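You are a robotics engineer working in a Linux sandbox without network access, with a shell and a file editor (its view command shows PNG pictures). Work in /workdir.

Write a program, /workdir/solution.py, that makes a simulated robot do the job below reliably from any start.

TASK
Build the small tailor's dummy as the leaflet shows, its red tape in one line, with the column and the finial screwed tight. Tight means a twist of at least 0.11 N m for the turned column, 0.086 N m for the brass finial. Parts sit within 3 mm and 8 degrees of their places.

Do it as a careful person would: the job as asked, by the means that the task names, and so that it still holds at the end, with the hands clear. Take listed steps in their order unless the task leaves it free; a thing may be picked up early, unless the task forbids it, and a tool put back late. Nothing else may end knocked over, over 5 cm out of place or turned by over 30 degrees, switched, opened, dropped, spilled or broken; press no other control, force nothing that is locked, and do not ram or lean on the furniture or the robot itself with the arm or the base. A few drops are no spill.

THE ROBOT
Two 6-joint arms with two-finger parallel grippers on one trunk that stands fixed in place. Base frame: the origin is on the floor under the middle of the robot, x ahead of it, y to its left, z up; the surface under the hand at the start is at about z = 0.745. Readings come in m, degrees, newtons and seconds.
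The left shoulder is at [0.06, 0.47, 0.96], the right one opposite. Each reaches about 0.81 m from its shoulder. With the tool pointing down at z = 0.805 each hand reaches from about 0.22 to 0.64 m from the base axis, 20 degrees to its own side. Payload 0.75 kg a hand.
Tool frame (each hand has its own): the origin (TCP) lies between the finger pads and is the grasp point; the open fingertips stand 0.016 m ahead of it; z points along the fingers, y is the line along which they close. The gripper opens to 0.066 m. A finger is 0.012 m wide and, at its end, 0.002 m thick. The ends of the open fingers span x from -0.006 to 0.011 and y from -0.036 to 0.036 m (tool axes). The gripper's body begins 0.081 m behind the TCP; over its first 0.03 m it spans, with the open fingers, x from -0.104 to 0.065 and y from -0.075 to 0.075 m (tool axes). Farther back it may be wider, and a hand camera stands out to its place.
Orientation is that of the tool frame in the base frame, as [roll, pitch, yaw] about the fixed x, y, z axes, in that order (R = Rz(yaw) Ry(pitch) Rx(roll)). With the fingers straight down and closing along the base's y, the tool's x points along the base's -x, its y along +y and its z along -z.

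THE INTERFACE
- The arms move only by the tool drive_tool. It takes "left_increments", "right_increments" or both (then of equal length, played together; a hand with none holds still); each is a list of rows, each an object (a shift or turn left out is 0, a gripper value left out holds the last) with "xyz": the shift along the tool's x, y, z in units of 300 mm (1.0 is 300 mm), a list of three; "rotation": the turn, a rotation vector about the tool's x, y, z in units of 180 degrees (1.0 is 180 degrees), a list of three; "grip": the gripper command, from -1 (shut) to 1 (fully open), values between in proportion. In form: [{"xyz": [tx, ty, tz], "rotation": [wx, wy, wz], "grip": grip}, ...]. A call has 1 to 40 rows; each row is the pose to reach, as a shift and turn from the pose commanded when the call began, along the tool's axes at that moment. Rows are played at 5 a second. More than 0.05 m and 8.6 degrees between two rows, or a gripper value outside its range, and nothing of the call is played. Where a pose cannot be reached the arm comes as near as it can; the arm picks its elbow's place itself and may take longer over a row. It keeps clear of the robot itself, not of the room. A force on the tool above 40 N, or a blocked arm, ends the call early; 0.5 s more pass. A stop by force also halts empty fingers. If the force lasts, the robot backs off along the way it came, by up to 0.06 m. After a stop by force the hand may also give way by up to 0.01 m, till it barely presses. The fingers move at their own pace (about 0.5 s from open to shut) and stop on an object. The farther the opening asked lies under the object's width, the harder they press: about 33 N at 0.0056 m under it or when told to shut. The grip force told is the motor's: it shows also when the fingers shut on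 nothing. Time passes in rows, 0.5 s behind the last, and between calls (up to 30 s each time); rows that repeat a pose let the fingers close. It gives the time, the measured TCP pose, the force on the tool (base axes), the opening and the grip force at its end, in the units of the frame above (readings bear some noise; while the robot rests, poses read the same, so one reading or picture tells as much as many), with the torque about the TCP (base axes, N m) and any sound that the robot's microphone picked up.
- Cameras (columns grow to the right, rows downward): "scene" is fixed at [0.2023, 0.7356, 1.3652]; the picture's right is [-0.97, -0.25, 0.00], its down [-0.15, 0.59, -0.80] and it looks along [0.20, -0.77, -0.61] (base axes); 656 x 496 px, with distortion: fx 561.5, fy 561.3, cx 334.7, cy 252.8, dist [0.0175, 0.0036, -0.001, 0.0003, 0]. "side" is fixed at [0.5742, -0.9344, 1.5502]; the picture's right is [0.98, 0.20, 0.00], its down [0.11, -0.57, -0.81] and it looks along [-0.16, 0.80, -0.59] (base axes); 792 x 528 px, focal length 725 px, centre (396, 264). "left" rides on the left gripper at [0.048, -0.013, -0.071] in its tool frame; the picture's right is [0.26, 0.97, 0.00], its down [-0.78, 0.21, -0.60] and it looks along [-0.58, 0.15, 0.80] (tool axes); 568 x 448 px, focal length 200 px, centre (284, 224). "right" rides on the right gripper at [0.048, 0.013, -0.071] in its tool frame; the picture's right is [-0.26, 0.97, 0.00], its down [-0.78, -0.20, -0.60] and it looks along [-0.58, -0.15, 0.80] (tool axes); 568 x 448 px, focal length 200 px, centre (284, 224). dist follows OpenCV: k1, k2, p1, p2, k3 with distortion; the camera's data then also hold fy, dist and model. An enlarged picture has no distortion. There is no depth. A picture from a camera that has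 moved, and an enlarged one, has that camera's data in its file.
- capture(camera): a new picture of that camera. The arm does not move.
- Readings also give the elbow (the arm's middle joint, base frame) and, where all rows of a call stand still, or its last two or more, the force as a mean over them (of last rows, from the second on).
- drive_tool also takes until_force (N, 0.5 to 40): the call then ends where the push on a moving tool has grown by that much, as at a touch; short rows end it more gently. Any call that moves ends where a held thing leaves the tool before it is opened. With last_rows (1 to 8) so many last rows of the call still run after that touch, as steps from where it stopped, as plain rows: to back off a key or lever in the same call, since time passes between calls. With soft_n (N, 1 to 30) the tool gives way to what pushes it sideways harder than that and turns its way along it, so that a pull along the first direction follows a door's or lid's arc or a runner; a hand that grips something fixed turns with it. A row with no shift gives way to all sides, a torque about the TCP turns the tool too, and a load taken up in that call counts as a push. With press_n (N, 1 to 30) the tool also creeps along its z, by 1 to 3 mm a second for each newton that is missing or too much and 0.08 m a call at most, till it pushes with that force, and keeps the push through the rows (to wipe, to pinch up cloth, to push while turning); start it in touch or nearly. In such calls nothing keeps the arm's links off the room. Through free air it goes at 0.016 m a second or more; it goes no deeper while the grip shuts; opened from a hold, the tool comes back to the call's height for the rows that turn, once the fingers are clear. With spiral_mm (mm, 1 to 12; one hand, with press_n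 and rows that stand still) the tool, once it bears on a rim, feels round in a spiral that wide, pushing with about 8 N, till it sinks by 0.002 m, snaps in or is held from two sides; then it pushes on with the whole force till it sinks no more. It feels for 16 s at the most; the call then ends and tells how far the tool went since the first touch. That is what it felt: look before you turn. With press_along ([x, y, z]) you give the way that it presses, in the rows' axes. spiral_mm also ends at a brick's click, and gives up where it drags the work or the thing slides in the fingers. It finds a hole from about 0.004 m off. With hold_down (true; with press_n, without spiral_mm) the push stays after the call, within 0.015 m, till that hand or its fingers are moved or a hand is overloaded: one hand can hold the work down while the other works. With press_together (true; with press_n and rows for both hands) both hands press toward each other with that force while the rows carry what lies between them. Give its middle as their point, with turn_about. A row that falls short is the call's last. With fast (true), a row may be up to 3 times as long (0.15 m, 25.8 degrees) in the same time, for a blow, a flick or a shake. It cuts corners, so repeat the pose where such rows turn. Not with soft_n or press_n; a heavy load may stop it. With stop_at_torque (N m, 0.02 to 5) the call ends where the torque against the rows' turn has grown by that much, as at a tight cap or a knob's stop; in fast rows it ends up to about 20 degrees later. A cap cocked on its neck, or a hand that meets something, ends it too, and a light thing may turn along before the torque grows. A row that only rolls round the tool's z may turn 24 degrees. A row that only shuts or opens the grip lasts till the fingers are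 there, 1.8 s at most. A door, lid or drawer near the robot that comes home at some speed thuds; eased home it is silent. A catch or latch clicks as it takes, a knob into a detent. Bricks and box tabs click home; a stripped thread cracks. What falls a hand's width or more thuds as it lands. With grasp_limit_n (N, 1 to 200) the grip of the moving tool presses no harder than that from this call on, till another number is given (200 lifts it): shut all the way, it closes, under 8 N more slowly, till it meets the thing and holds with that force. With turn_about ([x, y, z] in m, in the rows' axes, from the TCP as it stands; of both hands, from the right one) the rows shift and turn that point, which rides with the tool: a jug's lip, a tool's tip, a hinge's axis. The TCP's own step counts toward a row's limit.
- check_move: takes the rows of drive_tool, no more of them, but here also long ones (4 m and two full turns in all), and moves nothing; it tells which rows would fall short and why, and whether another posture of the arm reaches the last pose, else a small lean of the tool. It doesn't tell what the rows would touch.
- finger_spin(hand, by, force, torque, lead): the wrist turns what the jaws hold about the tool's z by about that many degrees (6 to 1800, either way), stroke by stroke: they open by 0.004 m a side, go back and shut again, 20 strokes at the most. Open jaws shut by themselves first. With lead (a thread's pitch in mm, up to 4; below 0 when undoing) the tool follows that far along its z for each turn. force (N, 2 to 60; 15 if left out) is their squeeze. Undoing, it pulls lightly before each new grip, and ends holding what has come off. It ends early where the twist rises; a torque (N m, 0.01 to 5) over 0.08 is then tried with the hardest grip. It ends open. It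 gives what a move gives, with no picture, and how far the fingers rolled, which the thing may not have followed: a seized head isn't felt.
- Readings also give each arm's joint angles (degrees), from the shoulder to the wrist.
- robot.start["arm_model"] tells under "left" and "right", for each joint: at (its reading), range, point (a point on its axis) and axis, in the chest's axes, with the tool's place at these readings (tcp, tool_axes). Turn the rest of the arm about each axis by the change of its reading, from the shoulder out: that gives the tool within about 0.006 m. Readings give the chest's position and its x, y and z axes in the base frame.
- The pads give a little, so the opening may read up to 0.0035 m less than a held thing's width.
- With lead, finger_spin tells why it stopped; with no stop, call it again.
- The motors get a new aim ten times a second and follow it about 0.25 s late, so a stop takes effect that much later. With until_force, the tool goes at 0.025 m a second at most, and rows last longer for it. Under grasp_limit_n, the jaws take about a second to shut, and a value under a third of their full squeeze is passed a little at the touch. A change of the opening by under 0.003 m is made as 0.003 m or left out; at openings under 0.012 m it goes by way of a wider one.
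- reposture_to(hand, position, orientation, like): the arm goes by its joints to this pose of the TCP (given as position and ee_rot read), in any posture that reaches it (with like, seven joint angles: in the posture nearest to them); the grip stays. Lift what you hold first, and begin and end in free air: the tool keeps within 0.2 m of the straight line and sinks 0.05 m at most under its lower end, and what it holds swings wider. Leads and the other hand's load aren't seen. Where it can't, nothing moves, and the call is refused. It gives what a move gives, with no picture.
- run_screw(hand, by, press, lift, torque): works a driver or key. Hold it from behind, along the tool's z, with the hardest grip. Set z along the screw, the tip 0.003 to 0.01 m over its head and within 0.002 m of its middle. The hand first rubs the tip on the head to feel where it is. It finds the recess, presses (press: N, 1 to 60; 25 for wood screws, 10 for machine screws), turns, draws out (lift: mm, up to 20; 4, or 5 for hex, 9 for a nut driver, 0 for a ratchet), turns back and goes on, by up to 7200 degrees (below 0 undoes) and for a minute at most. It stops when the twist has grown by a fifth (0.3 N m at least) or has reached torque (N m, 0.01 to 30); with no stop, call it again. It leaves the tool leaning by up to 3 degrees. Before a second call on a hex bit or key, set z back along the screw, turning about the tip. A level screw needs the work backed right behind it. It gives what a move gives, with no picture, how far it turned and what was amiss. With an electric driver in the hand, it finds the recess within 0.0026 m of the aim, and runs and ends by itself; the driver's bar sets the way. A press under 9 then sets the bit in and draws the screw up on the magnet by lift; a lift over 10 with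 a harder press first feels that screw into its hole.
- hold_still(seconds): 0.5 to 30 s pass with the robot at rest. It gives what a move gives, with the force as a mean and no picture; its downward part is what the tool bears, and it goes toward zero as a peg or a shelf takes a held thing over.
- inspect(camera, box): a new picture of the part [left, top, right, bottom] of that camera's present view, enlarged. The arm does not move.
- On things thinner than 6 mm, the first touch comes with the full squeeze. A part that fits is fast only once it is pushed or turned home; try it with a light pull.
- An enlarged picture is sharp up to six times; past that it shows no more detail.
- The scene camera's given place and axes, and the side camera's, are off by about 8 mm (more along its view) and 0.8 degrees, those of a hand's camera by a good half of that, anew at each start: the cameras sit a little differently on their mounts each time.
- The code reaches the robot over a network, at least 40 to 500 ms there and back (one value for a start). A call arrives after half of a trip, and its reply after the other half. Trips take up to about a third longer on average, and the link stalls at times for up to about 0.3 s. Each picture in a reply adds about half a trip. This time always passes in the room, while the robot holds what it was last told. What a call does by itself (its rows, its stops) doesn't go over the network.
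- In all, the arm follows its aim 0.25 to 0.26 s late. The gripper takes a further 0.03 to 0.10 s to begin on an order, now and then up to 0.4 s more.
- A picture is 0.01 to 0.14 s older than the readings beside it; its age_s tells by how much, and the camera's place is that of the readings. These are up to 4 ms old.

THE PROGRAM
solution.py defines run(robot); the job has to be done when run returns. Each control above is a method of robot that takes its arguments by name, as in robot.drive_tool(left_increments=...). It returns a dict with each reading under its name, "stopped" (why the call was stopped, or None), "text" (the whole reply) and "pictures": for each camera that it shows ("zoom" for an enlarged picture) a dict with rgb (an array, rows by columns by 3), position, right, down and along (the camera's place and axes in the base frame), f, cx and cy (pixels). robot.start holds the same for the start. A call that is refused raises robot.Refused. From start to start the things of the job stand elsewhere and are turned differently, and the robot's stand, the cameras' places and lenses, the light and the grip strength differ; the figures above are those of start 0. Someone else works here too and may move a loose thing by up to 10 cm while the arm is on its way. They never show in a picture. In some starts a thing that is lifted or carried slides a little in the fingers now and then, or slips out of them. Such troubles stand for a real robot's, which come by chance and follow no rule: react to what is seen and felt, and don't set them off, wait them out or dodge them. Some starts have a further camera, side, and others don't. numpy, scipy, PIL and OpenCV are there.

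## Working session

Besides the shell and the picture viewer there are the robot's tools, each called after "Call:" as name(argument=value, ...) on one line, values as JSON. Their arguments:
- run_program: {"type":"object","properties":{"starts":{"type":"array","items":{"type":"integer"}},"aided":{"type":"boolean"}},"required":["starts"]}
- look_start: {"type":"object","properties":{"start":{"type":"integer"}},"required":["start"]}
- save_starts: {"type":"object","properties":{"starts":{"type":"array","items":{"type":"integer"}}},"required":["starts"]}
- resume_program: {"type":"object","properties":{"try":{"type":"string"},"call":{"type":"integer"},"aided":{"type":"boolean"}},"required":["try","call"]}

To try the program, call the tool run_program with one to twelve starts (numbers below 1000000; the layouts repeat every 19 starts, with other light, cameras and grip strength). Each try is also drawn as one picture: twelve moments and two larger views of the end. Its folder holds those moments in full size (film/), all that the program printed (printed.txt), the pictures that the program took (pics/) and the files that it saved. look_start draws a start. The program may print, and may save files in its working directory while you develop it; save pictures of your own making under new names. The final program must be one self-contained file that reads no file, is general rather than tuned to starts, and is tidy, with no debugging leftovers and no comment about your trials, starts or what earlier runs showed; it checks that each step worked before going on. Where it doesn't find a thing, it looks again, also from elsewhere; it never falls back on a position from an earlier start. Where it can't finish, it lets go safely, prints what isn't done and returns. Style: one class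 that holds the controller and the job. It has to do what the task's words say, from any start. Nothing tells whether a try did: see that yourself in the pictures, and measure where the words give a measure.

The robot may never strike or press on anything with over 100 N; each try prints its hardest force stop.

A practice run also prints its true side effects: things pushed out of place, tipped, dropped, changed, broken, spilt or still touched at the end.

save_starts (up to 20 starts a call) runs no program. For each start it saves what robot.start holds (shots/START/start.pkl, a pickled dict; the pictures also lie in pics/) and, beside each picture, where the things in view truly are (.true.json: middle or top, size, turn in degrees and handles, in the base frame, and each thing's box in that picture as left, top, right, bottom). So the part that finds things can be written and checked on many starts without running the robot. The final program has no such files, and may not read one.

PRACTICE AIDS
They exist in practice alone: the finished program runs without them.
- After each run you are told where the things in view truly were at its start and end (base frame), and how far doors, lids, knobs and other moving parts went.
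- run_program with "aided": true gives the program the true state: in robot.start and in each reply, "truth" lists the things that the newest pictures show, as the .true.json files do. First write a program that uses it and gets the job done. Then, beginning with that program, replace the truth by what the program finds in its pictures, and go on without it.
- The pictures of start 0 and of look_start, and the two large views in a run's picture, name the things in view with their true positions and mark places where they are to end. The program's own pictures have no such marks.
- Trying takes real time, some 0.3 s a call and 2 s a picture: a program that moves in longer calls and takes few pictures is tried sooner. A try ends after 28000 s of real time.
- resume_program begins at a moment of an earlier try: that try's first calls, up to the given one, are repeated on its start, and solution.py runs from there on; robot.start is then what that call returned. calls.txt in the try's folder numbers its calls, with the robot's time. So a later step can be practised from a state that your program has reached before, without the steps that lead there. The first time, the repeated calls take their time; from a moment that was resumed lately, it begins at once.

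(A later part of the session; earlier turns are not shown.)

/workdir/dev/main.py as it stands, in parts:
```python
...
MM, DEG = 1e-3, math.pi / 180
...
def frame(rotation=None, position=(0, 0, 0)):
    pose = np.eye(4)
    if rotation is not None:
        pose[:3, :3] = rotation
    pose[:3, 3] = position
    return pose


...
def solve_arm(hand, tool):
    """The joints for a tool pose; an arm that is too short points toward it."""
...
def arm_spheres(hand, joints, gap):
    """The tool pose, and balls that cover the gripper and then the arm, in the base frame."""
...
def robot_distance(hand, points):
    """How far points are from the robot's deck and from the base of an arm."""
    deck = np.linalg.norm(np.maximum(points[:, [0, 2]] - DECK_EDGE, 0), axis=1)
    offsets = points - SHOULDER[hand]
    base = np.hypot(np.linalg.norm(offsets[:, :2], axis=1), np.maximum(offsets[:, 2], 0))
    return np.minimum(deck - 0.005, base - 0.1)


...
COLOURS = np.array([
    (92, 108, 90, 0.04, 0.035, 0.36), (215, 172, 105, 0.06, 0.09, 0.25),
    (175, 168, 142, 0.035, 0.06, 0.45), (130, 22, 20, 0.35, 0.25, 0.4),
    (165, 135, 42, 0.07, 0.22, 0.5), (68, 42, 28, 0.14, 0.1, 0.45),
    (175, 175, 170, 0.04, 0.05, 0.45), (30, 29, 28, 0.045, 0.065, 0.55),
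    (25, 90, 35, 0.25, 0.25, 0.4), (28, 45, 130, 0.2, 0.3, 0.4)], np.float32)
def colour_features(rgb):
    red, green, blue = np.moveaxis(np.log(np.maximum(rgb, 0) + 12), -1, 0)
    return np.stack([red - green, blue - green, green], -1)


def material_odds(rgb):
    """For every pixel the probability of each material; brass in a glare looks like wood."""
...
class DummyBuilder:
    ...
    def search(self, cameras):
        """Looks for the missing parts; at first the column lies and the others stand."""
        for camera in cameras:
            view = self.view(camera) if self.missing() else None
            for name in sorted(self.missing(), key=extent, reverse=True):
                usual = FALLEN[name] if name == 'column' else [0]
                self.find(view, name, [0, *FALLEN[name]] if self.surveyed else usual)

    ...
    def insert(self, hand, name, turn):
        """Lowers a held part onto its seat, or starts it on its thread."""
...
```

View /workdir/v/m.png

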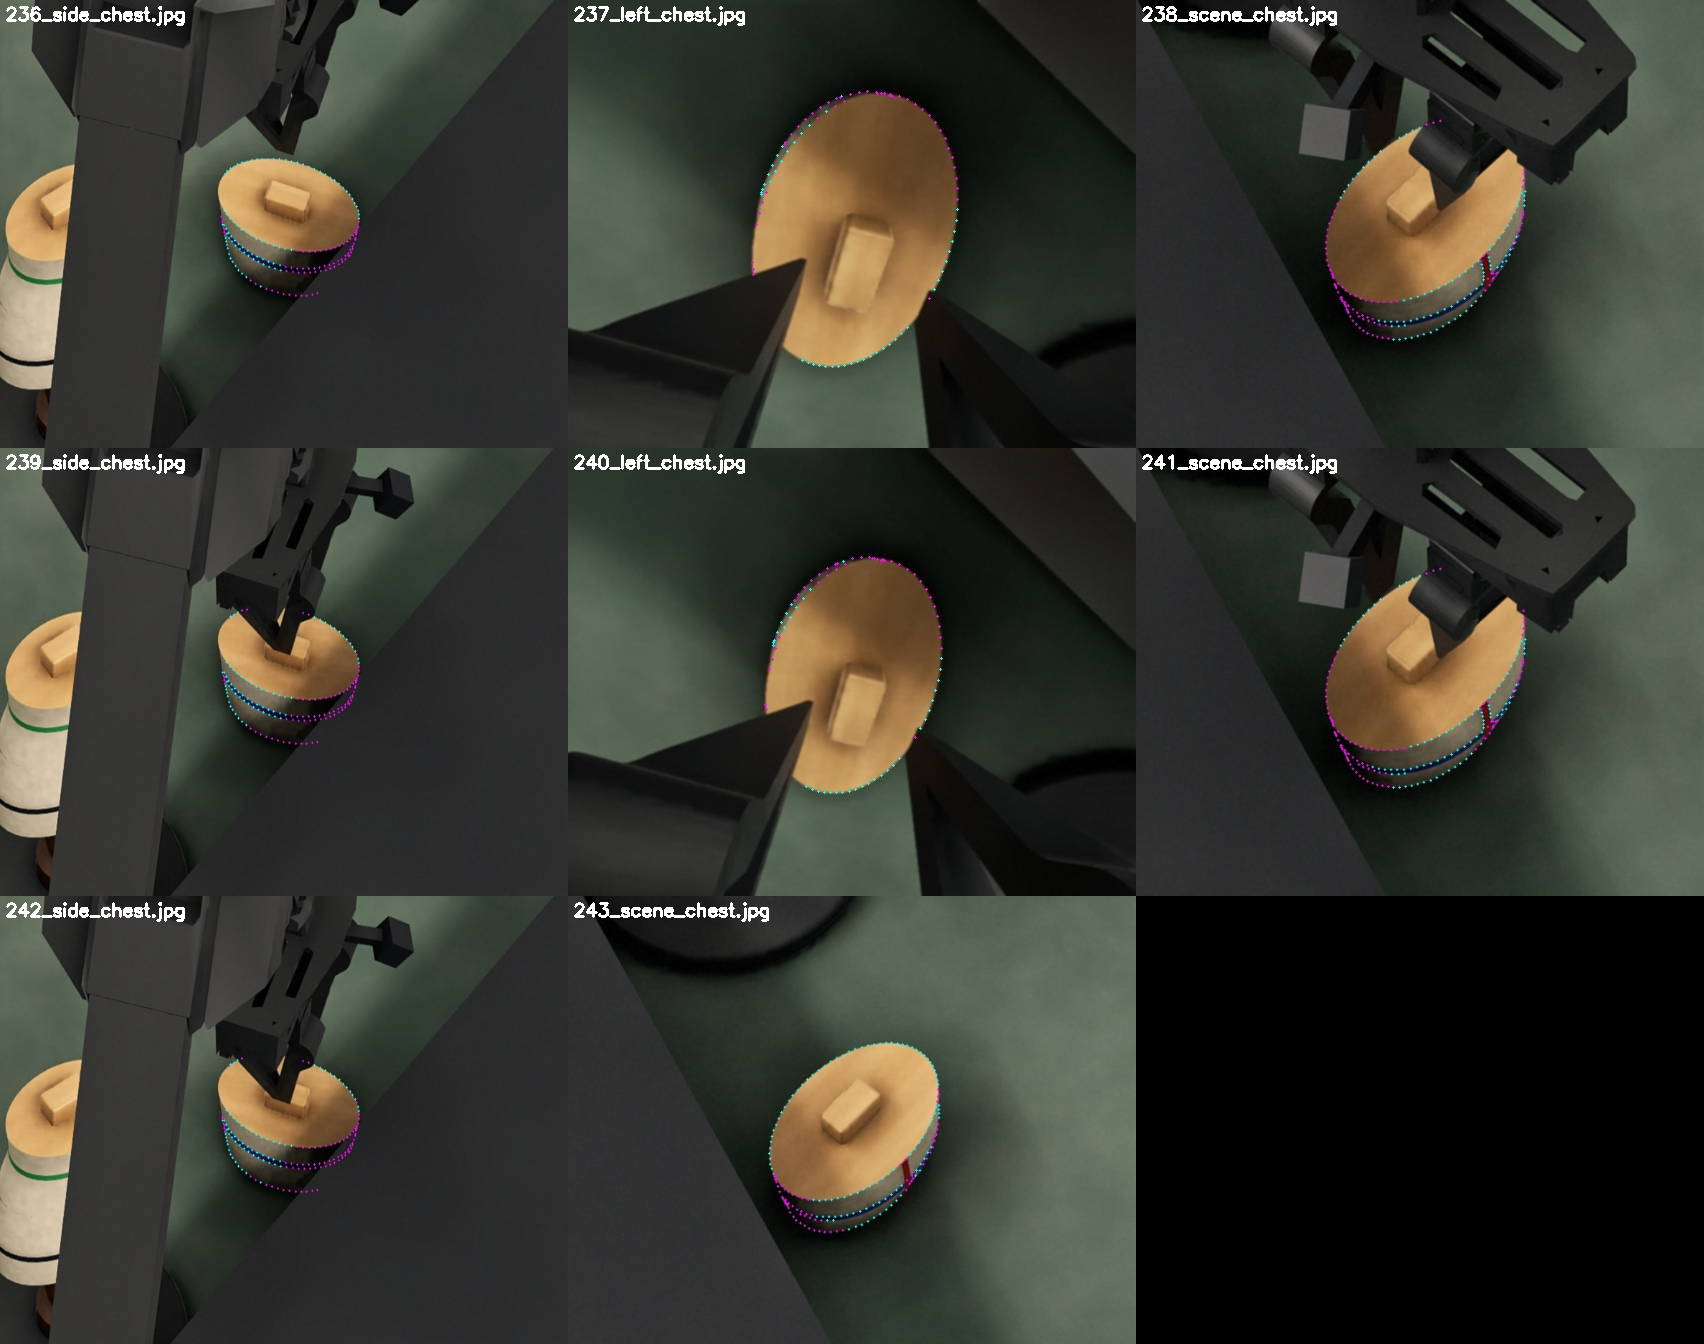

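```bash
cd /workdir; export OMP_NUM_THREADS=1; ls runs/035_start8/pics | sed -n '1,5p;400,410p'; ls dev; python3 - <<'E'
import sys; sys.path.insert(0,'dev')
from main import *
np.set_printoptions(precision=2,suppress=True,linewidth=170)
for f,pts in (('237_left_chest',[(320,110),(340,130),(370,170),(380,200),(200,250),(270,350),(250,130)]),('238_scene_chest',[(200,250),(210,285),(230,290),(240,315),(215,310),(290,315),(380,170)]),('236_side_chest',[(330,235),(350,215),(300,260),(280,280),(330,250)])):
    im=cv2.imread('runs/035_start8/o/%s.jpg'%f)[...,::-1]; im=cv2.resize(im,(568,448)).astype(np.float32)
    for u,v in pts:
        c=np.median(im[v-2:v+3,u-2:u+3].reshape(-1,3),0); print(f,u,v,c,colour_features(c),material_odds(c))
print(colour_features(COLOURS[:,:3]))
E
```

```text
000_left.json
000_left.png
000_right.json
000_right.png
000_scene.json
164_zoom.png
165_zoom.json
165_zoom.png
166_zoom.json
166_zoom.png
167_zoom.json
167_zoom.png
172_zoom.json
172_zoom.png
173_zoom.json
173_zoom.png
__pycache__
bad.py
colfit.py
cols.pkl
dbg.py
devlog.py
dry.py
ed.py
exp.py
exp2.py
exp_col.py
exp_col2.py
fake.py
fall.py
fallwhy.py
fingerfit.py
fric.py
harness.py
kin.py
kinfit.py
kinfit2.py
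main.py
pics.py
rings.pkl
seq.py
shapefit.py
sol_drop.py
sol_full.py
sol_survey.py
state.pkl
view.py
vis.py
237_left_chest 320 110 [107.  75.  42.] [ 0.31 -0.48  4.47] [0.   0.27 0.   0.   0.35 0.64 0.   0.   0.   0.  ]
237_left_chest 340 130 [96. 67. 37.] [ 0.31 -0.48  4.37] [0.   0.16 0.   0.   0.23 0.76 0.   0.   0.   0.  ]
237_left_chest 370 170 [98. 69. 39.] [ 0.31 -0.46  4.39] [0.   0.17 0.   0.   0.23 0.76 0.   0.   0.   0.  ]
237_left_chest 380 200 [110.  77.  44.] [ 0.32 -0.46  4.49] [0.   0.27 0.   0.   0.33 0.66 0.   0.   0.   0.  ]
237_left_chest 200 250 [198. 156.  98.] [ 0.22 -0.42  5.12] [0.   0.99 0.   0.   1.   0.   0.   0.   0.   0.  ]
237_left_chest 270 350 [204. 159.  95.] [ 0.23 -0.47  5.14] [0.   0.99 0.   0.   1.   0.   0.   0.   0.   0.  ]
237_left_chest 250 130 [121.  87.  49.] [ 0.3  -0.48  4.6 ] [0.   0.59 0.   0.   0.68 0.31 0.   0.   0.   0.  ]
238_scene_chest 200 250 [93. 64. 38.] [ 0.32 -0.42  4.33] [0.   0.05 0.   0.   0.07 0.93 0.   0.   0.   0.  ]
238_scene_chest 210 285 [100.  69.  40.] [ 0.32 -0.44  4.39] [0.   0.11 0.   0.   0.14 0.85 0.   0.   0.   0.  ]
238_scene_chest 230 290 [117.  83.  48.] [ 0.31 -0.46  4.55] [0.   0.41 0.   0.   0.48 0.52 0.   0.   0.   0.  ]
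238_scene_chest 240 315 [46. 44. 33.] [ 0.04 -0.22  4.03] [0.02 0.   0.6  0.   0.01 0.11 0.02 0.23 0.   0.  ]
238_scene_chest 215 310 [21.  2. 20.] [0.86 0.83 2.64] [0.   0.   0.   0.42 0.   0.   0.   0.   0.   0.02]
238_scene_chest 290 315 [59. 71. 60.] [-0.16 -0.14  4.42] [1. 0. 0. 0. 0. 0. 0. 0. 0. 0.]
238_scene_chest 380 170 [207. 160. 102.] [ 0.24 -0.41  5.15] [0.   0.99 0.   0.   0.99 0.01 0.   0.   0.   0.  ]
236_side_chest 330 235 [123.  88.  53.] [ 0.3  -0.43  4.61] [0.   0.46 0.   0.   0.51 0.48 0.   0.   0.   0.  ]
236_side_chest 350 215 [133.  96.  60.] [ 0.29 -0.41  4.68] [0.   0.58 0.   0.   0.62 0.38 0.   0.   0.   0.  ]
236_side_chest 300 260 [34. 31. 21.] [ 0.07 -0.26  3.76] [0.01 0.   0.3  0.01 0.01 0.49 0.01 0.16 0.   0.  ]
236_side_chest 280 280 [34. 30. 23.] [ 0.09 -0.18  3.74] [0.01 0.   0.23 0.   0.01 0.23 0.02 0.5  0.   0.  ]
236_side_chest 330 250 [24.  4.  8.] [0.81 0.22 2.77] [0.   0.   0.   0.91 0.   0.02 0.   0.   0.   0.  ]
[[-0.14 -0.16  4.79]
 [ 0.21 -0.45  5.21]
 [ 0.04 -0.16  5.19]
 [ 1.43 -0.06  3.53]
 [ 0.19 -1.    4.99]
 [ 0.39 -0.3   3.99]
 [ 0.   -0.03  5.23]
 [ 0.02 -0.02  3.71]
 [-1.01 -0.77  4.62]
 [-0.35  0.91  4.04]]
```

```bash
cd /workdir; cat > dev/fitstat.py <<'E'
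import re,glob,sys,numpy as np,collections
rows=[]
for f in sum([glob.glob('/workdir/runs/%s_start*/log.txt'%r) for r in sys.argv[1:]],[]):
    for l in open(f):
        m=re.search(r'fit (\d+) (\w+) (\w+) n (\d+) share ([\d.]+) sur ([\d.]+) \w+\((.*)\)',l)
        if m:
            e=np.array(m[7].split(','),float)
            rows.append((f.split('/')[-2],m[1],m[2],m[3],int(m[4]),float(m[5]),float(m[6]),np.linalg.norm(e[:3]),e[3],e[4]))
print(len(rows))
edges=[0,.2,.3,.35,.4,.45,.5,.55,.6,.65,.7,.8,1.01]
print('part',edges)
for part in 'foot column collar hip waist chest shoulder neck disc finial'.split():
    for lab,t in (('near',lambda r:r[7]<2.5 and abs(r[9])<5 and abs(r[8])<6),('far ',lambda r:r[7]>25),('tilt',lambda r:abs(r[9])>25)):
        s=[r[5] for r in rows if r[3]==part and t(r) and r[4]>=22]
        print('%9s'%part,lab,np.histogram(s,edges)[0])
print([r for r in rows if (r[7]>25 or abs(r[9])>25) and r[5]>.42 and r[4]>=22][:60])
E
python3 dev/fitstat.py 035
```

```text
6674
part [0, 0.2, 0.3, 0.35, 0.4, 0.45, 0.5, 0.55, 0.6, 0.65, 0.7, 0.8, 1.01]
     foot near [ 0  0  0  0  1  1  4  7  6 11 20 30]
     foot far  [0 0 0 0 0 0 0 0 0 0 1 6]
     foot tilt [0 0 0 0 0 0 0 0 0 0 0 0]
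   column near [  0   1   0   0   1   0   2   0   3   5  31 118]
   column far  [ 0  6  0  3  0  0  0 12 12  0  0  0]
   column tilt [ 0  3  0  3  3  0  0 12 12  0  0  0]
   collar near [ 0  0  0  1  1  6  8  6  7 12 18 44]
   collar far  [0 0 0 0 0 0 0 0 0 0 0 0]
   collar tilt [0 0 0 0 0 0 0 0 0 0 0 0]
      hip near [ 0  0  1  1  0  3  1  0  3  7 27 74]
      hip far  [38 11  3  0  0  0  0  0  0  0  0  0]
      hip tilt [0 0 0 0 0 0 0 0 0 0 0 0]
    waist near [ 0  2  0  0  0  2  1  2  2  6  7 62]
    waist far  [1 8 3 0 0 0 0 0 0 0 0 0]
    waist tilt [0 1 0 1 0 0 0 0 0 0 0 0]
    chest near [ 0  5  0  0  4 16  7 16  9  9 46 66]
    chest far  [13 21  1  3  0  0  0  0  0  0  0  0]
    chest tilt [47 32  5  7  6  0  0  0  0  0  0  0]
 shoulder near [ 0  0  0  0  1  2  1  3  2  6 11 87]
 shoulder far  [0 4 0 0 1 0 0 0 0 0 0 0]
 shoulder tilt [0 0 0 0 0 0 0 0 0 0 0 0]
     neck near [ 0  0  0  0  0  1  1  2  5  6 11 68]
     neck far  [0 0 1 4 3 6 3 0 0 0 0 3]
     neck tilt [0 0 0 3 3 0 0 0 0 0 0 0]
     disc near [ 0  0  0  1  1  0  0  1  4  3  8 61]
     disc far  [0 0 0 0 0 0 0 0 0 0 0 0]
     disc tilt [0 0 0 0 0 0 0 0 0 0 0 0]
   finial near [  0   0   0   0   0   0   0   0   0   1  30 117]
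   finial far  [0 0 0 0 0 0 0 0 0 0 0 0]
   finial tilt [0 0 0 0 0 0 3 0 0 0 0 1]
[('035_start8', '593', 'left', 'chest', 66, 0.43, 1.2, np.float64(14.808443537387715), np.float64(11.0), np.float64(73.0)), ('035_start8', '1325', 'left', 'chest', 48, 0.44, 3.7, np.float64(17.271074083565274), np.float64(11.0), np.float64(73.0)), ('035_start16', '277', 'scene', 'column', 64, 0.62, 0.6, np.float64(41.46576901493568), np.float64(0.0), np.float64(93.0)), ('035_start16', '278', 'scene', 'column', 64, 0.62, 0.6, np.float64(41.46576901493568), np.float64(0.0), np.float64(93.0)), ('035_start16', '279', 'scene', 'column', 64, 0.62, 0.6, np.float64(41.46576901493568), np.float64(0.0), np.float64(93.0)), ('035_start16', '290', 'scene', 'column', 65, 0.64, 0.4, np.float64(41.38840417314975), np.float64(0.0), np.float64(93.0)), ('035_start16', '291', 'scene', 'column', 65, 0.64, 0.4, np.float64(41.38840417314975), np.float64(0.0), np.float64(93.0)), ('035_start16', '292', 'scene', 'column', 65, 0.64, 0.4, np.float64(41.38840417314975), np.float64(0.0), np.float64(93.0)), ('035_start16', '310', 'scene', 'column', 60, 0.61, 0.4, np.float64(41.38840417314975), np.float64(0.0), np.float64(93.0)), ('035_start16', '311', 'scene', 'column', 60, 0.61, 0.4, np.float64(41.38840417314975), np.float64(0.0), np.float64(93.0)), ('035_start16', '312', 'scene', 'column', 60, 0.61, 0.4, np.float64(41.38840417314975), np.float64(0.0), np.float64(93.0)), ('035_start16', '329', 'scene', 'column', 60, 0.58, 0.6, np.float64(41.38840417314975), np.float64(0.0), np.float64(93.0)), ('035_start16', '330', 'scene', 'column', 60, 0.58, 0.6, np.float64(41.38840417314975), np.float64(0.0), np.float64(93.0)), ('035_start16', '331', 'scene', 'column', 60, 0.58, 0.6, np.float64(41.38840417314975), np.float64(0.0), np.float64(93.0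)), ('035_start16', '349', 'scene', 'column', 59, 0.57, 0.6, np.float64(41.38840417314975), np.float64(0.0), np.float64(93.0)), ('035_start16', '350', 'scene', 'column', 59, 0.57, 0.6, np.float64(41.38840417314975), np.float64(0.0), np.float64(93.0)), ('035_start16', '351', 'scene', 'column', 59, 0.57, 0.6, np.float64(41.38840417314975), np.float64(0.0), np.float64(93.0)), ('035_start16', '364', 'scene', 'column', 65, 0.63, 0.7, np.float64(41.38840417314975), np.float64(0.0), np.float64(93.0)), ('035_start16', '365', 'scene', 'column', 65, 0.63, 0.7, np.float64(41.38840417314975), np.float64(0.0), np.float64(93.0)), ('035_start16', '366', 'scene', 'column', 65, 0.63, 0.7, np.float64(41.38840417314975), np.float64(0.0), np.float64(93.0)), ('035_start16', '387', 'scene', 'column', 58, 0.56, 0.7, np.float64(41.31113651305178), np.float64(0.0), np.float64(93.0)), ('035_start16', '388', 'scene', 'column', 58, 0.56, 0.7, np.float64(41.31113651305178), np.float64(0.0), np.float64(93.0)), ('035_start16', '389', 'scene', 'column', 58, 0.56, 0.7, np.float64(41.31113651305178), np.float64(0.0), np.float64(93.0)), ('035_start16', '412', 'scene', 'column', 60, 0.58, 0.6, np.float64(41.38840417314975), np.float64(0.0), np.float64(93.0)), ('035_start16', '413', 'scene', 'column', 60, 0.58, 0.6, np.float64(41.38840417314975), np.float64(0.0), np.float64(93.0)), ('035_start16', '414', 'scene', 'column', 60, 0.58, 0.6, np.float64(41.38840417314975), np.float64(0.0), np.float64(93.0)), ('035_start14', '446', 'scene', 'finial', 22, 0.52, 0.0, np.float64(8.0156097709407), np.float64(-51.0), np.float64(-90.0)), ('035_start14', '449', 'scene', 'finial', 22, 0.52, 0.0, np.float64(8.0156097709407), np.float64(-51.0), np.float64(-90.0)), ('035_start14', '450', 'scene', 'finial', 22, 0.52, 0.0, np.float64(8.0156097709407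), np.float64(-51.0), np.float64(-90.0)), ('035_start14', '617', 'left', 'neck', 23, 0.88, 1.1, np.float64(319.11261335146247), np.float64(131.0), np.float64(0.0)), ('035_start14', '618', 'left', 'neck', 23, 0.88, 1.1, np.float64(319.11261335146247), np.float64(131.0), np.float64(0.0)), ('035_start14', '619', 'left', 'neck', 23, 0.88, 1.1, np.float64(319.11261335146247), np.float64(131.0), np.float64(0.0)), ('035_start14', '981', 'right', 'neck', 25, 0.48, 0.8, np.float64(30.4138126514911), np.float64(-116.0), np.float64(0.0)), ('035_start14', '983', 'right', 'neck', 25, 0.48, 0.8, np.float64(30.4138126514911), np.float64(-116.0), np.float64(0.0)), ('035_start14', '984', 'right', 'neck', 25, 0.48, 0.8, np.float64(30.4138126514911), np.float64(-116.0), np.float64(0.0)), ('035_start14', '1372', 'right', 'neck', 23, 0.43, 0.6, np.float64(296.5889411289639), np.float64(64.0), np.float64(93.0)), ('035_start14', '1373', 'right', 'neck', 23, 0.43, 0.6, np.float64(296.5889411289639), np.float64(64.0), np.float64(93.0)), ('035_start14', '1374', 'right', 'neck', 23, 0.43, 0.6, np.float64(296.5889411289639), np.float64(64.0), np.float64(93.0)), ('035_start14', '1868', 'right', 'neck', 28, 0.53, 1.1, np.float64(33.015148038438355), np.float64(-116.0), np.float64(0.0)), ('035_start14', '1870', 'right', 'neck', 28, 0.53, 1.1, np.float64(33.015148038438355), np.float64(-116.0), np.float64(0.0)), ('035_start14', '1871', 'right', 'neck', 28, 0.53, 1.1, np.float64(33.015148038438355), np.float64(-116.0), np.float64(0.0)), ('035_start14', '2302', 'right', 'neck', 23, 0.49, 1.7, np.float64(27.018512172212592), np.float64(-116.0), np.float64(0.0)), ('035_start14', '2304', 'right', 'neck', 23, 0.49, 1.7, np.float64(27.018512172212592), np.float64(-116.0), np.float64(0.0)), ('035_start14', '2305',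 'right', 'neck', 23, 0.49, 1.7, np.float64(27.018512172212592), np.float64(-116.0), np.float64(0.0)), ('035_start23', '303', 'scene', 'finial', 33, 0.85, 1.3, np.float64(4.898979485566356), np.float64(0.0), np.float64(117.0)), ('035_start43', '5', 'scene', 'foot', 99, 0.95, 0.7, np.float64(31.241158749316583), np.float64(0.0), np.float64(0.0)), ('035_start43', '6', 'scene', 'foot', 99, 0.95, 0.7, np.float64(31.241158749316583), np.float64(0.0), np.float64(0.0)), ('035_start43', '7', 'scene', 'foot', 99, 0.95, 0.7, np.float64(31.241158749316583), np.float64(0.0), np.float64(0.0)), ('035_start43', '8', 'side', 'foot', 53, 0.79, 2.1, np.float64(25.58300216940928), np.float64(0.0), np.float64(0.0)), ('035_start32', '5', 'scene', 'foot', 95, 0.93, 1.6, np.float64(27.78506793225455), np.float64(0.0), np.float64(0.0)), ('035_start32', '6', 'scene', 'foot', 95, 0.93, 1.6, np.float64(27.78506793225455), np.float64(0.0), np.float64(0.0)), ('035_start32', '7', 'scene', 'foot', 95, 0.93, 1.6, np.float64(27.78506793225455), np.float64(0.0), np.float64(0.0))]
```

```bash
cd /workdir; grep -n -B12 -A3 -i 'out of reach' runs/035_start14/texts.txt | cut -c1-260 | head -70; grep -n -B6 'out of reach' runs/035_start14/log.txt | grep -v ' fit ' | cut -c1-220 | head -30
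```

```text
1010-left_finger_gap: 0.0659
1011-left_grip_force: 0.0
1012-left_joint angles: [-4.1, -14.0, 0.0, 120.3, 0.0, 73.9, -4.2]
1013-left_elbow: [0.045, 0.4691, 1.2649]
1014-right_position: [0.2329, 0.0082, 0.8303]
1015-right_ee_rot: [-172.6, 75.0, -73.1]
1016-right_ft_force: [-0.8, -1.7, 0.3]
1017-right_ft_torque: [-0.05, 0.01, -0.02]
1018-right_finger_gap: 0.0085
1019-right_grip_force: 33.4
1020-right_joint angles: [54.7, 38.6, 0.0, 118.0, -52.1, -59.4, 16.9]
1021-right_elbow: [0.1949, -0.279, 1.1569]
1022:right hand out of reach, approached as far as the arm can: row 2 (row 2: the arm would meet the robot's body; short by 0.005 m and 0.0 degrees)
1023-right joints allow a turn about the tool's z of: [140.0, 0.0]
1024-chest position: [0.0, -0.0002, 0.96]
1025-chest axes: [[1.0, 0.0, 0.0], [0.0, 1.0, 0.0], [0.0, 0.0, 1.0]]
--
1543-left_finger_gap: 0.0659
1544-left_grip_force: 0.0
1545-left_joint angles: [-4.1, -14.0, 0.0, 120.3, -0.1, 73.9, -4.1]
1546-left_elbow: [0.045, 0.4691, 1.2649]
1547-right_position: [0.234, 0.0081, 0.8294]
1548-right_ee_rot: [-174.5, 74.7, -74.7]
1549-right_ft_force: [-1.4, -2.1, 1.2]
1550-right_ft_torque: [-0.04, 0.0, 0.01]
1551-right_finger_gap: 0.0085
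1552-right_grip_force: 32.7
1553-right_joint angles: [54.4, 38.7, 0.0, 117.6, -52.9, -59.1, 17.8]
1554-right_elbow: [0.1959, -0.2799, 1.1572]
1555:right hand out of reach, approached as far as the arm can: row 3 (row 3: the arm would meet the robot's body; short by 0.008 m and 0.0 degrees)
1556-right joints allow a turn about the tool's z of: [150.0, -20.0]
1557-chest position: [0.0, -0.0002, 0.96]
1558-chest axes: [[1.0, 0.0, 0.0], [0.0, 1.0, 0.0], [0.0, 0.0, 1.0]]
97-[101 t91] check_hold column(0.1,4.9,0.2,13.5,0.7) -> column(0.4,4.8,0.3,13.2,0.5) moved (0.1,-0.2,-0.9,-0.1,-0.3,-0) gap 8.5
98-[101 t91] put column [0.26 0.02 0.74]
101-[106 t101] check_hold column(-0,4.9,0.7,0,-0.7) -> column(0.3,4.9,0.4,0,-0.3) moved (-0.2,-0.7,-0.9,-0.9,0.1,0) gap 8.5
102:[107 t102] recover Trouble('the right arm was stopped: out of reach') move_joints:1151 < move:1163 < put:1690 < relay:1705
--
120-[138 t144] check_hold column(0.7,5.6,0.2,78.8,-0) -> column(0.8,5.2,0.1,78.9,-0.1) moved (-0.2,-0.2,-0.7,-0.1,0,0) gap 8.5
121-[138 t144] put column [0.26 0.02 0.74]
124-[143 t153] check_hold column(2.1,5.5,-1.1,0,-0.6) -> column(1.1,4.7,-0.2,0,-0.1) moved (0.2,0,-0,-0.5,-0,0) gap 8.5
125:[144 t155] recover Trouble('the right arm was stopped: out of reach') move_joints:1151 < move:1163 < put:1690 < relay:1705
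```

```bash
cd /workdir; grep -n -B1 -A16 -i 'out of reach' runs/035_start23/texts.txt | cut -c1-260 | head -40; grep -n -B8 'out of reach' runs/035_start23/log.txt | grep -v ' fit ' | cut -c1-220 | head -30; grep -l 'out of reach' runs/03*/texts.txt
```

```text
2928-right_elbow: [0.225, -0.4079, 1.2101]
2929:right hand out of reach, approached as far as the arm can: row 17 (row 17: joint 6 at its end (1 is at the shoulder); short by 0.007 m and 2.0 degrees)
2930-right joints allow a turn about the tool's z of: [350.0, 0.0]
2931-chest position: [-0.0001, -0.0002, 0.96]
2932-chest axes: [[1.0, 0.0, 0.0001], [0.0, 1.0, -0.0001], [-0.0001, 0.0001, 1.0]]
2933-282 drive_tool {'right_increments': 3, 'grasp_limit_n': 200}
2934-t: 253.5
2935-left_position: [0.3319, 0.4902, 0.9852]
2936-left_ee_rot: [-179.6, 0.9, 179.6]
2937-left_ft_force: [-0.5, -0.5, 0.3]
2938-left_mean force: [-0.14, -0.15, -0.29]
2939-left_ft_torque: [-0.03, 0.0, 0.0]
2940-left_finger_gap: 0.0251
2941-left_grip_force: 0.1
2942-left_joint angles: [-4.6, -14.8, 0.0, 120.3, 0.5, 73.7, -5.1]
2943-left_elbow: [0.0409, 0.4681, 1.2651]
2944-right_position: [0.4855, -0.2786, 0.8091]
2945-right_ee_rot: [-155.6, 36.2, -107.8]
227-[266 t234] put done hip(-0.7,4.8,0.5,0.4,0) hip [0.442, 0.034, 0.772] yaw -127.0 tilt 0
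228-[267 t234] take right -42 chest(0.7,3.9,0.5,-0.1,0) chest [0.411, -0.221, 0.768] yaw -109.0 tilt 0
235:[281 t252] recover Trouble('the right arm was stopped: out of reach') move_joints:1151 < move:1163 < settle:1177 < take_hold:1669
runs/031_start14/texts.txt
runs/033_start0/texts.txt
runs/033_start12/texts.txt
runs/033_start3/texts.txt
runs/033_start9/texts.txt
runs/035_start14/texts.txt
runs/035_start16/texts.txt
runs/035_start23/texts.txt
```

```bash
cd /workdir; grep -h -i 'out of reach' runs/03[1-5]*/texts.txt | cut -c1-200; awk '/^27[6-9] |^28[0-1] /{p=1} /^282 /{p=0} p' runs/035_start23/texts.txt | grep -e '^2[78][0-9] ' -e right_joint -e right_pos -e right_ee; grep -h -B3 "robot's body" runs/03[1-5]*/texts.txt | grep -e joint; python3 - <<'E'
import sys; sys.path.insert(0,'dev')
from main import *
np.set_printoptions(precision=3,suppress=True,linewidth=170)
t=frame(Rotation.from_euler('xyz',[-172.6,75,-73.1],degrees=True).as_matrix(),[.2329,.0082,.8303])
q=solve_arm('right',t); tool,c,r=arm_spheres('right',q,.0085)
print(np.c_[c,r,robot_distance('right',c)-r])
E
```

```text
right hand out of reach, approached as far as the arm can: row 2 (row 2: the arm would meet the robot's body; short by 0.003 m and 0.0 degrees)
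right hand out of reach, approached as far as the arm can: row 3 (row 3: the arm would meet the robot's body; short by 0.003 m and 0.0 degrees)
right hand out of reach, approached as far as the arm can: row 5 (row 5: the arm is stretched; short by 0.018 m and 0.0 degrees)
left hand out of reach, approached as far as the arm can: row 5 (row 5: the arm is stretched; short by 0.016 m and 0.0 degrees)
left hand out of reach, approached as far as the arm can: row 4 (row 4: the arm is stretched; short by 0.018 m and 0.0 degrees)
right hand out of reach, approached as far as the arm can: row 2 (row 2: the arm is stretched; short by 0.015 m and 0.0 degrees)
left hand out of reach, approached as far as the arm can: row 3 (row 3: the arm is stretched; short by 0.018 m and 0.0 degrees)
left hand out of reach, approached as far as the arm can: row 3 (row 3: the arm is stretched; short by 0.022 m and 0.0 degrees)
left hand out of reach, approached as far as the arm can: row 5 (row 5: the arm is stretched; short by 0.014 m and 0.0 degrees)
left hand out of reach, approached as far as the arm can: row 1 (row 1: joint 5 at its end (1 is at the shoulder); short by 0.01 m and 0.0 degrees)
left hand out of reach, approached as far as the arm can: row 3 (row 3: the arm would meet the robot's body; short by 0.008 m and 0.0 degrees)
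left hand out of reach, approached as far as the arm can: row 4 (row 4: the arm is stretched; short by 0.007 m and 0.0 degrees)
right hand out of reach, approached as far as the arm can: row 2 (row 2: the arm would meet the robot's body; short by 0.005 m and 0.0 degrees)
right hand out of reach, approached as far as the arm can: row 3 (row 3: the arm would meet the robot's body; short by 0.008 m and 0.0 degrees)
left hand out of reach, approached as far as the arm can: row 1 (row 1: the arm can't take that pose from this posture; short by 0.0 m and 3.0 degrees)
right hand out of reach, approached as far as the arm can: row 17 (row 17: joint 6 at its end (1 is at the shoulder); short by 0.007 m and 2.0 degrees)
276 inspect {'camera': 'scene', 'box': [310, 134, 419, 217]}
277 inspect {'camera': 'side', 'box': [228, 310, 360, 398]}
278 drive_tool {'right_increments': 6}
right_position: [0.4182, -0.2279, 0.8049]
right_ee_rot: [179.9, 42.7, -110.2]
right_joint angles: [20.2, 24.3, 0.0, 124.7, 89.5, 31.1, -130.3]
279 drive_tool {'right_increments': 3}
right_position: [0.4183, -0.2277, 0.8048]
right_ee_rot: [-179.7, 42.8, -109.6]
right_joint angles: [20.3, 24.4, 0.0, 124.7, 89.9, 31.1, -131.1]
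280 drive_tool {'right_increments': 3}
right_position: [0.4167, -0.2282, 0.8047]
right_ee_rot: [-179.9, 42.8, -109.9]
right_joint angles: [20.3, 24.2, 0.0, 125.1, 90.4, 31.2, -131.5]
281 drive_tool {'right_increments': 40}
right_position: [0.4808, -0.2744, 0.8064]
right_ee_rot: [-156.1, 36.3, -107.2]
right_joint angles: [20.5, 24.0, 0.0, 124.7, 134.2, 14.5, -175.6]
right_joint angles: [59.6, 33.6, 0.0, 111.7, -77.1, -28.5, 44.3]
right_joint angles: [56.3, 35.2, 0.0, 115.7, -61.7, -41.6, -153.3]
left_joint angles: [70.5, 34.6, 0.0, 84.0, 1.1, 63.0, -16.6]
right_joint angles: [54.7, 38.6, 0.0, 118.0, -52.1, -59.4, 16.9]
right_joint angles: [54.4, 38.7, 0.0, 117.6, -52.9, -59.1, 17.8]
[[ 0.238  0.019  0.826  0.007  0.054]
 [ 0.224  0.017  0.825  0.007  0.04 ]
 [ 0.242  0.009  0.829  0.011  0.054]
 [ 0.224  0.006  0.828  0.011  0.036]
 [ 0.248 -0.004  0.834  0.014  0.057]
 [ 0.222 -0.009  0.833  0.014  0.031]
 [ 0.256 -0.022  0.84   0.019  0.061]
 [ 0.22  -0.028  0.839  0.019  0.025]
 [ 0.266 -0.045  0.847  0.024  0.066]
 [ 0.218 -0.053  0.845  0.024  0.019]
 [ 0.244 -0.076  0.931  0.032  0.085]
 [ 0.247 -0.085  0.897  0.032  0.061]
 [ 0.252 -0.104  0.823  0.032  0.043]
 [ 0.295 -0.087  0.86   0.032  0.089]
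 [ 0.204 -0.103  0.856  0.032  0.003]
 [ 0.249 -0.08   0.804  0.028  0.044]
 [ 0.256 -0.135  0.869  0.052  0.034]
 [ 0.264 -0.183  0.882  0.048  0.051]
 [ 0.128 -0.375  1.059  0.045  0.008]
 [ 0.161 -0.327  1.108  0.045  0.084]
 [ 0.195 -0.279  1.157  0.045  0.161]
 [ 0.207 -0.263  1.111  0.045  0.15 ]
 [ 0.218 -0.247  1.065  0.045  0.148]
 [ 0.23  -0.231  1.019  0.045  0.145]
 [ 0.241 -0.215  0.973  0.045  0.106]
 [ 0.252 -0.198  0.927  0.045  0.074]]
```

```bash
cd /workdir; python3 - <<'E'
import sys,glob,re; sys.path.insert(0,'dev')
from main import *
np.set_printoptions(precision=3,suppress=True,linewidth=170)
for h,q in (('right',[59.6,33.6,111.7,-77.1,-28.5,44.3]),('right',[56.3,35.2,115.7,-61.7,-41.6,-153.3]),('left',[70.5,34.6,84,1.1,63,-16.6]),('right',[54.7,38.6,118,-52.1,-59.4,16.9])):
    tool,c,r=arm_spheres(h,np.array(q)*DEG,.02); d=(robot_distance(h,c)-r)[:-8]; print(h,tool[:3,3],d.min(),d.argmin(),c[d.argmin()])
# closest approaches that were not refused
out=[];q4=[]
for f in glob.glob('runs/03[1-5]*/texts.txt'):
    for h,q in re.findall(r'(left|right)_joint angles: \[(.*)\]',open(f).read())[::1]:
        q=np.delete(np.array(q.split(','),float),2); q4.append(abs(q[3]))
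        tool,c,r=arm_spheres(h,q*DEG,.02); d=(robot_distance(h,c)-r)[:-8]; out.append((round(d.min(),3),int(d.argmin()),f[5:16],h))
print(sorted(set(out))[:40]); print(np.histogram(q4,[0,60,70,75,80,83,86,90,200]))
E
cat dev/dry.py
```

```text
right [0.235 0.012 0.798] 0.007880312171622592 14 [ 0.201 -0.076  0.867]
right [0.238 0.007 0.809] 0.007341319519796961 13 [ 0.207 -0.094  0.861]
left [0.216 0.019 0.83 ] 0.009297238953287072 4 [0.198 0.018 0.845]
right [0.233 0.009 0.83 ] 0.0030525844597727655 14 [ 0.204 -0.102  0.857]
[(np.float64(0.003), 14, '035_start14', 'right'), (np.float64(0.005), 13, '031_start14', 'right'), (np.float64(0.005), 14, '035_start14', 'right'), (np.float64(0.005), 15, '035_start45', 'left'), (np.float64(0.006), 14, '031_start14', 'right'), (np.float64(0.006), 15, '031_start7/', 'left'), (np.float64(0.007), 13, '031_start14', 'right'), (np.float64(0.007), 14, '035_start14', 'right'), (np.float64(0.007), 15, '031_start7/', 'left'), (np.float64(0.007), 15, '035_start45', 'left'), (np.float64(0.008), 13, '031_start14', 'right'), (np.float64(0.008), 14, '031_start14', 'right'), (np.float64(0.008), 14, '035_start14', 'right'), (np.float64(0.009), 4, '033_start3/', 'left'), (np.float64(0.009), 13, '035_start28', 'left'), (np.float64(0.01), 1, '035_start45', 'left'), (np.float64(0.01), 4, '033_start3/', 'left'), (np.float64(0.01), 13, '035_start28', 'left'), (np.float64(0.011), 1, '031_start7/', 'left'), (np.float64(0.011), 14, '035_start14', 'right'), (np.float64(0.012), 15, '035_start8/', 'left'), (np.float64(0.013), 13, '035_start28', 'left'), (np.float64(0.013), 14, '031_start14', 'right'), (np.float64(0.013), 15, '035_start8/', 'left'), (np.float64(0.014), 14, '031_start14', 'right'), (np.float64(0.015), 10, '035_start43', 'left'), (np.float64(0.015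), 14, '031_start14', 'right'), (np.float64(0.015), 15, '035_start8/', 'left'), (np.float64(0.016), 10, '035_start43', 'left'), (np.float64(0.016), 15, '035_start25', 'left'), (np.float64(0.016), 15, '035_start28', 'left'), (np.float64(0.017), 10, '035_start41', 'right'), (np.float64(0.017), 15, '035_start25', 'left'), (np.float64(0.017), 15, '035_start8/', 'left'), (np.float64(0.018), 1, '033_start12', 'left'), (np.float64(0.018), 10, '035_start41', 'right'), (np.float64(0.018), 10, '035_start43', 'left'), (np.float64(0.019), 10, '035_start41', 'right'), (np.float64(0.019), 13, '031_start14', 'right'), (np.float64(0.019), 14, '031_start14', 'right')]
(array([25892,   134,    17,    20,     8,     8,     9,     4]), array([  0,  60,  70,  75,  80,  83,  86,  90, 200]))
import sys; sys.path[:0]=['/workdir/dev','/workdir']
from fake import *
class D(Dev):
    verbose=False
    def look(s,name,cameras,**k): return list(cameras)*2
    def note(s,*a): pass
    def keep_track(s): pass
    def survey(s):
        for n in SHAPES: s.seed(n)
        t=s.robot.r.things.get('leaflet',dict(yaw=-90,centre=[.74,.08]))
        s.leaflet=apply(frame(rot_z((t['yaw']+90)*DEG),[*t['centre'][:2],TABLE_Z])@shift(x=-.0965),BOARD)
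        if s.robot.truth['column']['tilt']>45: s.attach('column',None,frame(s.pose('column')[:3,:3],s.pose('column')[:3,3]),spread(1,1))
        s.log=[]; s.surveyed=True
        for h in SIDE: s.reposture(h,s.joints[h])
        for h,x,y in SURVEY:
            s.park(OTHER[h])
            if not s.watch(h,[(x,y,TABLE_Z)],.32,60*DEG): s.log.append('NOWATCH%s'%((h,x,y),))
    def watch(s,h,p,*a,**k):
        r=super().watch(h,p,*a,**k)
        if not r: s.log.append('NOWATCH')
        return r
    def take_hold(s,n,g): s.w=g.width; s.log.append('%s:%s%d'%(n[:3],g.hand[0],g.tilt)); super().take_hold(n,g)
    def put(s,h,n,P): s.log[-1]+='>(%d,%d)'%tuple(P[:2,3]*100); super().put(h,n,P)
    def slide_foot(s,g,w): super().slide_foot(g,w); s.log[-1]+='>(%d,%d)'%tuple(s.pose('foot')[:2,3]*100)
    def grip(s,h,gap,force=200): super().grip(h,gap or (.042 if force==15 else s.w))
    def forget(s,n): pass
    def nudge(s,n):
        r=super().nudge(n); s.log.append('NUDGE>(%d,%d)'%tuple(s.pose(n)[:2,3]*100) if r else 'NONUDGE'); return r
    def confirm(s,n,c):
        P=s.pose(n)
        if 45*DEG<lean(P)<135*DEG and abs(P[2,0])>.7 and SHAPES[n].tenon is not None:
            s.attach(n,None,shift(*P[:2,3])@laid(n,rot_z(heading(P[:,2])+math.pi/2)@rot_x(FALLEN[n][0]*DEG)),spread(1,1))
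    def screw(s,n): s.k=0; super().screw(n)
    def start_thread(s,n,c): s.roll(BUILDER,s.joints[BUILDER][5]+STROKE,0); return True
    def plan_slide(s):
        r=super().plan_slide()
        if r: s.log.append('[y%.1f]'%abs((s.pose('foot')@r[0].tool)[:2,1]@unit(r[1][:2])))
        return r
    def twist(s,h,r): s.k+=1; return .05 if s.k<30 else .3
    def build(s):
        try: super().build()
        except Trouble as e: raise RuntimeError(str(e)) from e
    def is_seated(s,n): return True
    def misfit(s,n):
        m=super().misfit(n); m.aside*=m.aside>.01; return m
for n in map(int,sys.argv[1:]):
    t=time.time(); b=D(Fake(n))
    try: b.run()
    except Exception as e: print('EXC',repr(e),' < '.join('%s:%d'%(f.name,f.lineno) for f in traceback.extract_tb(e.__traceback__)[::-1][:5]))
    print(n,'%.0fs sim %.0f'%(time.time()-t,b.reply['t']),' '.join(b.log),flush=True)
```

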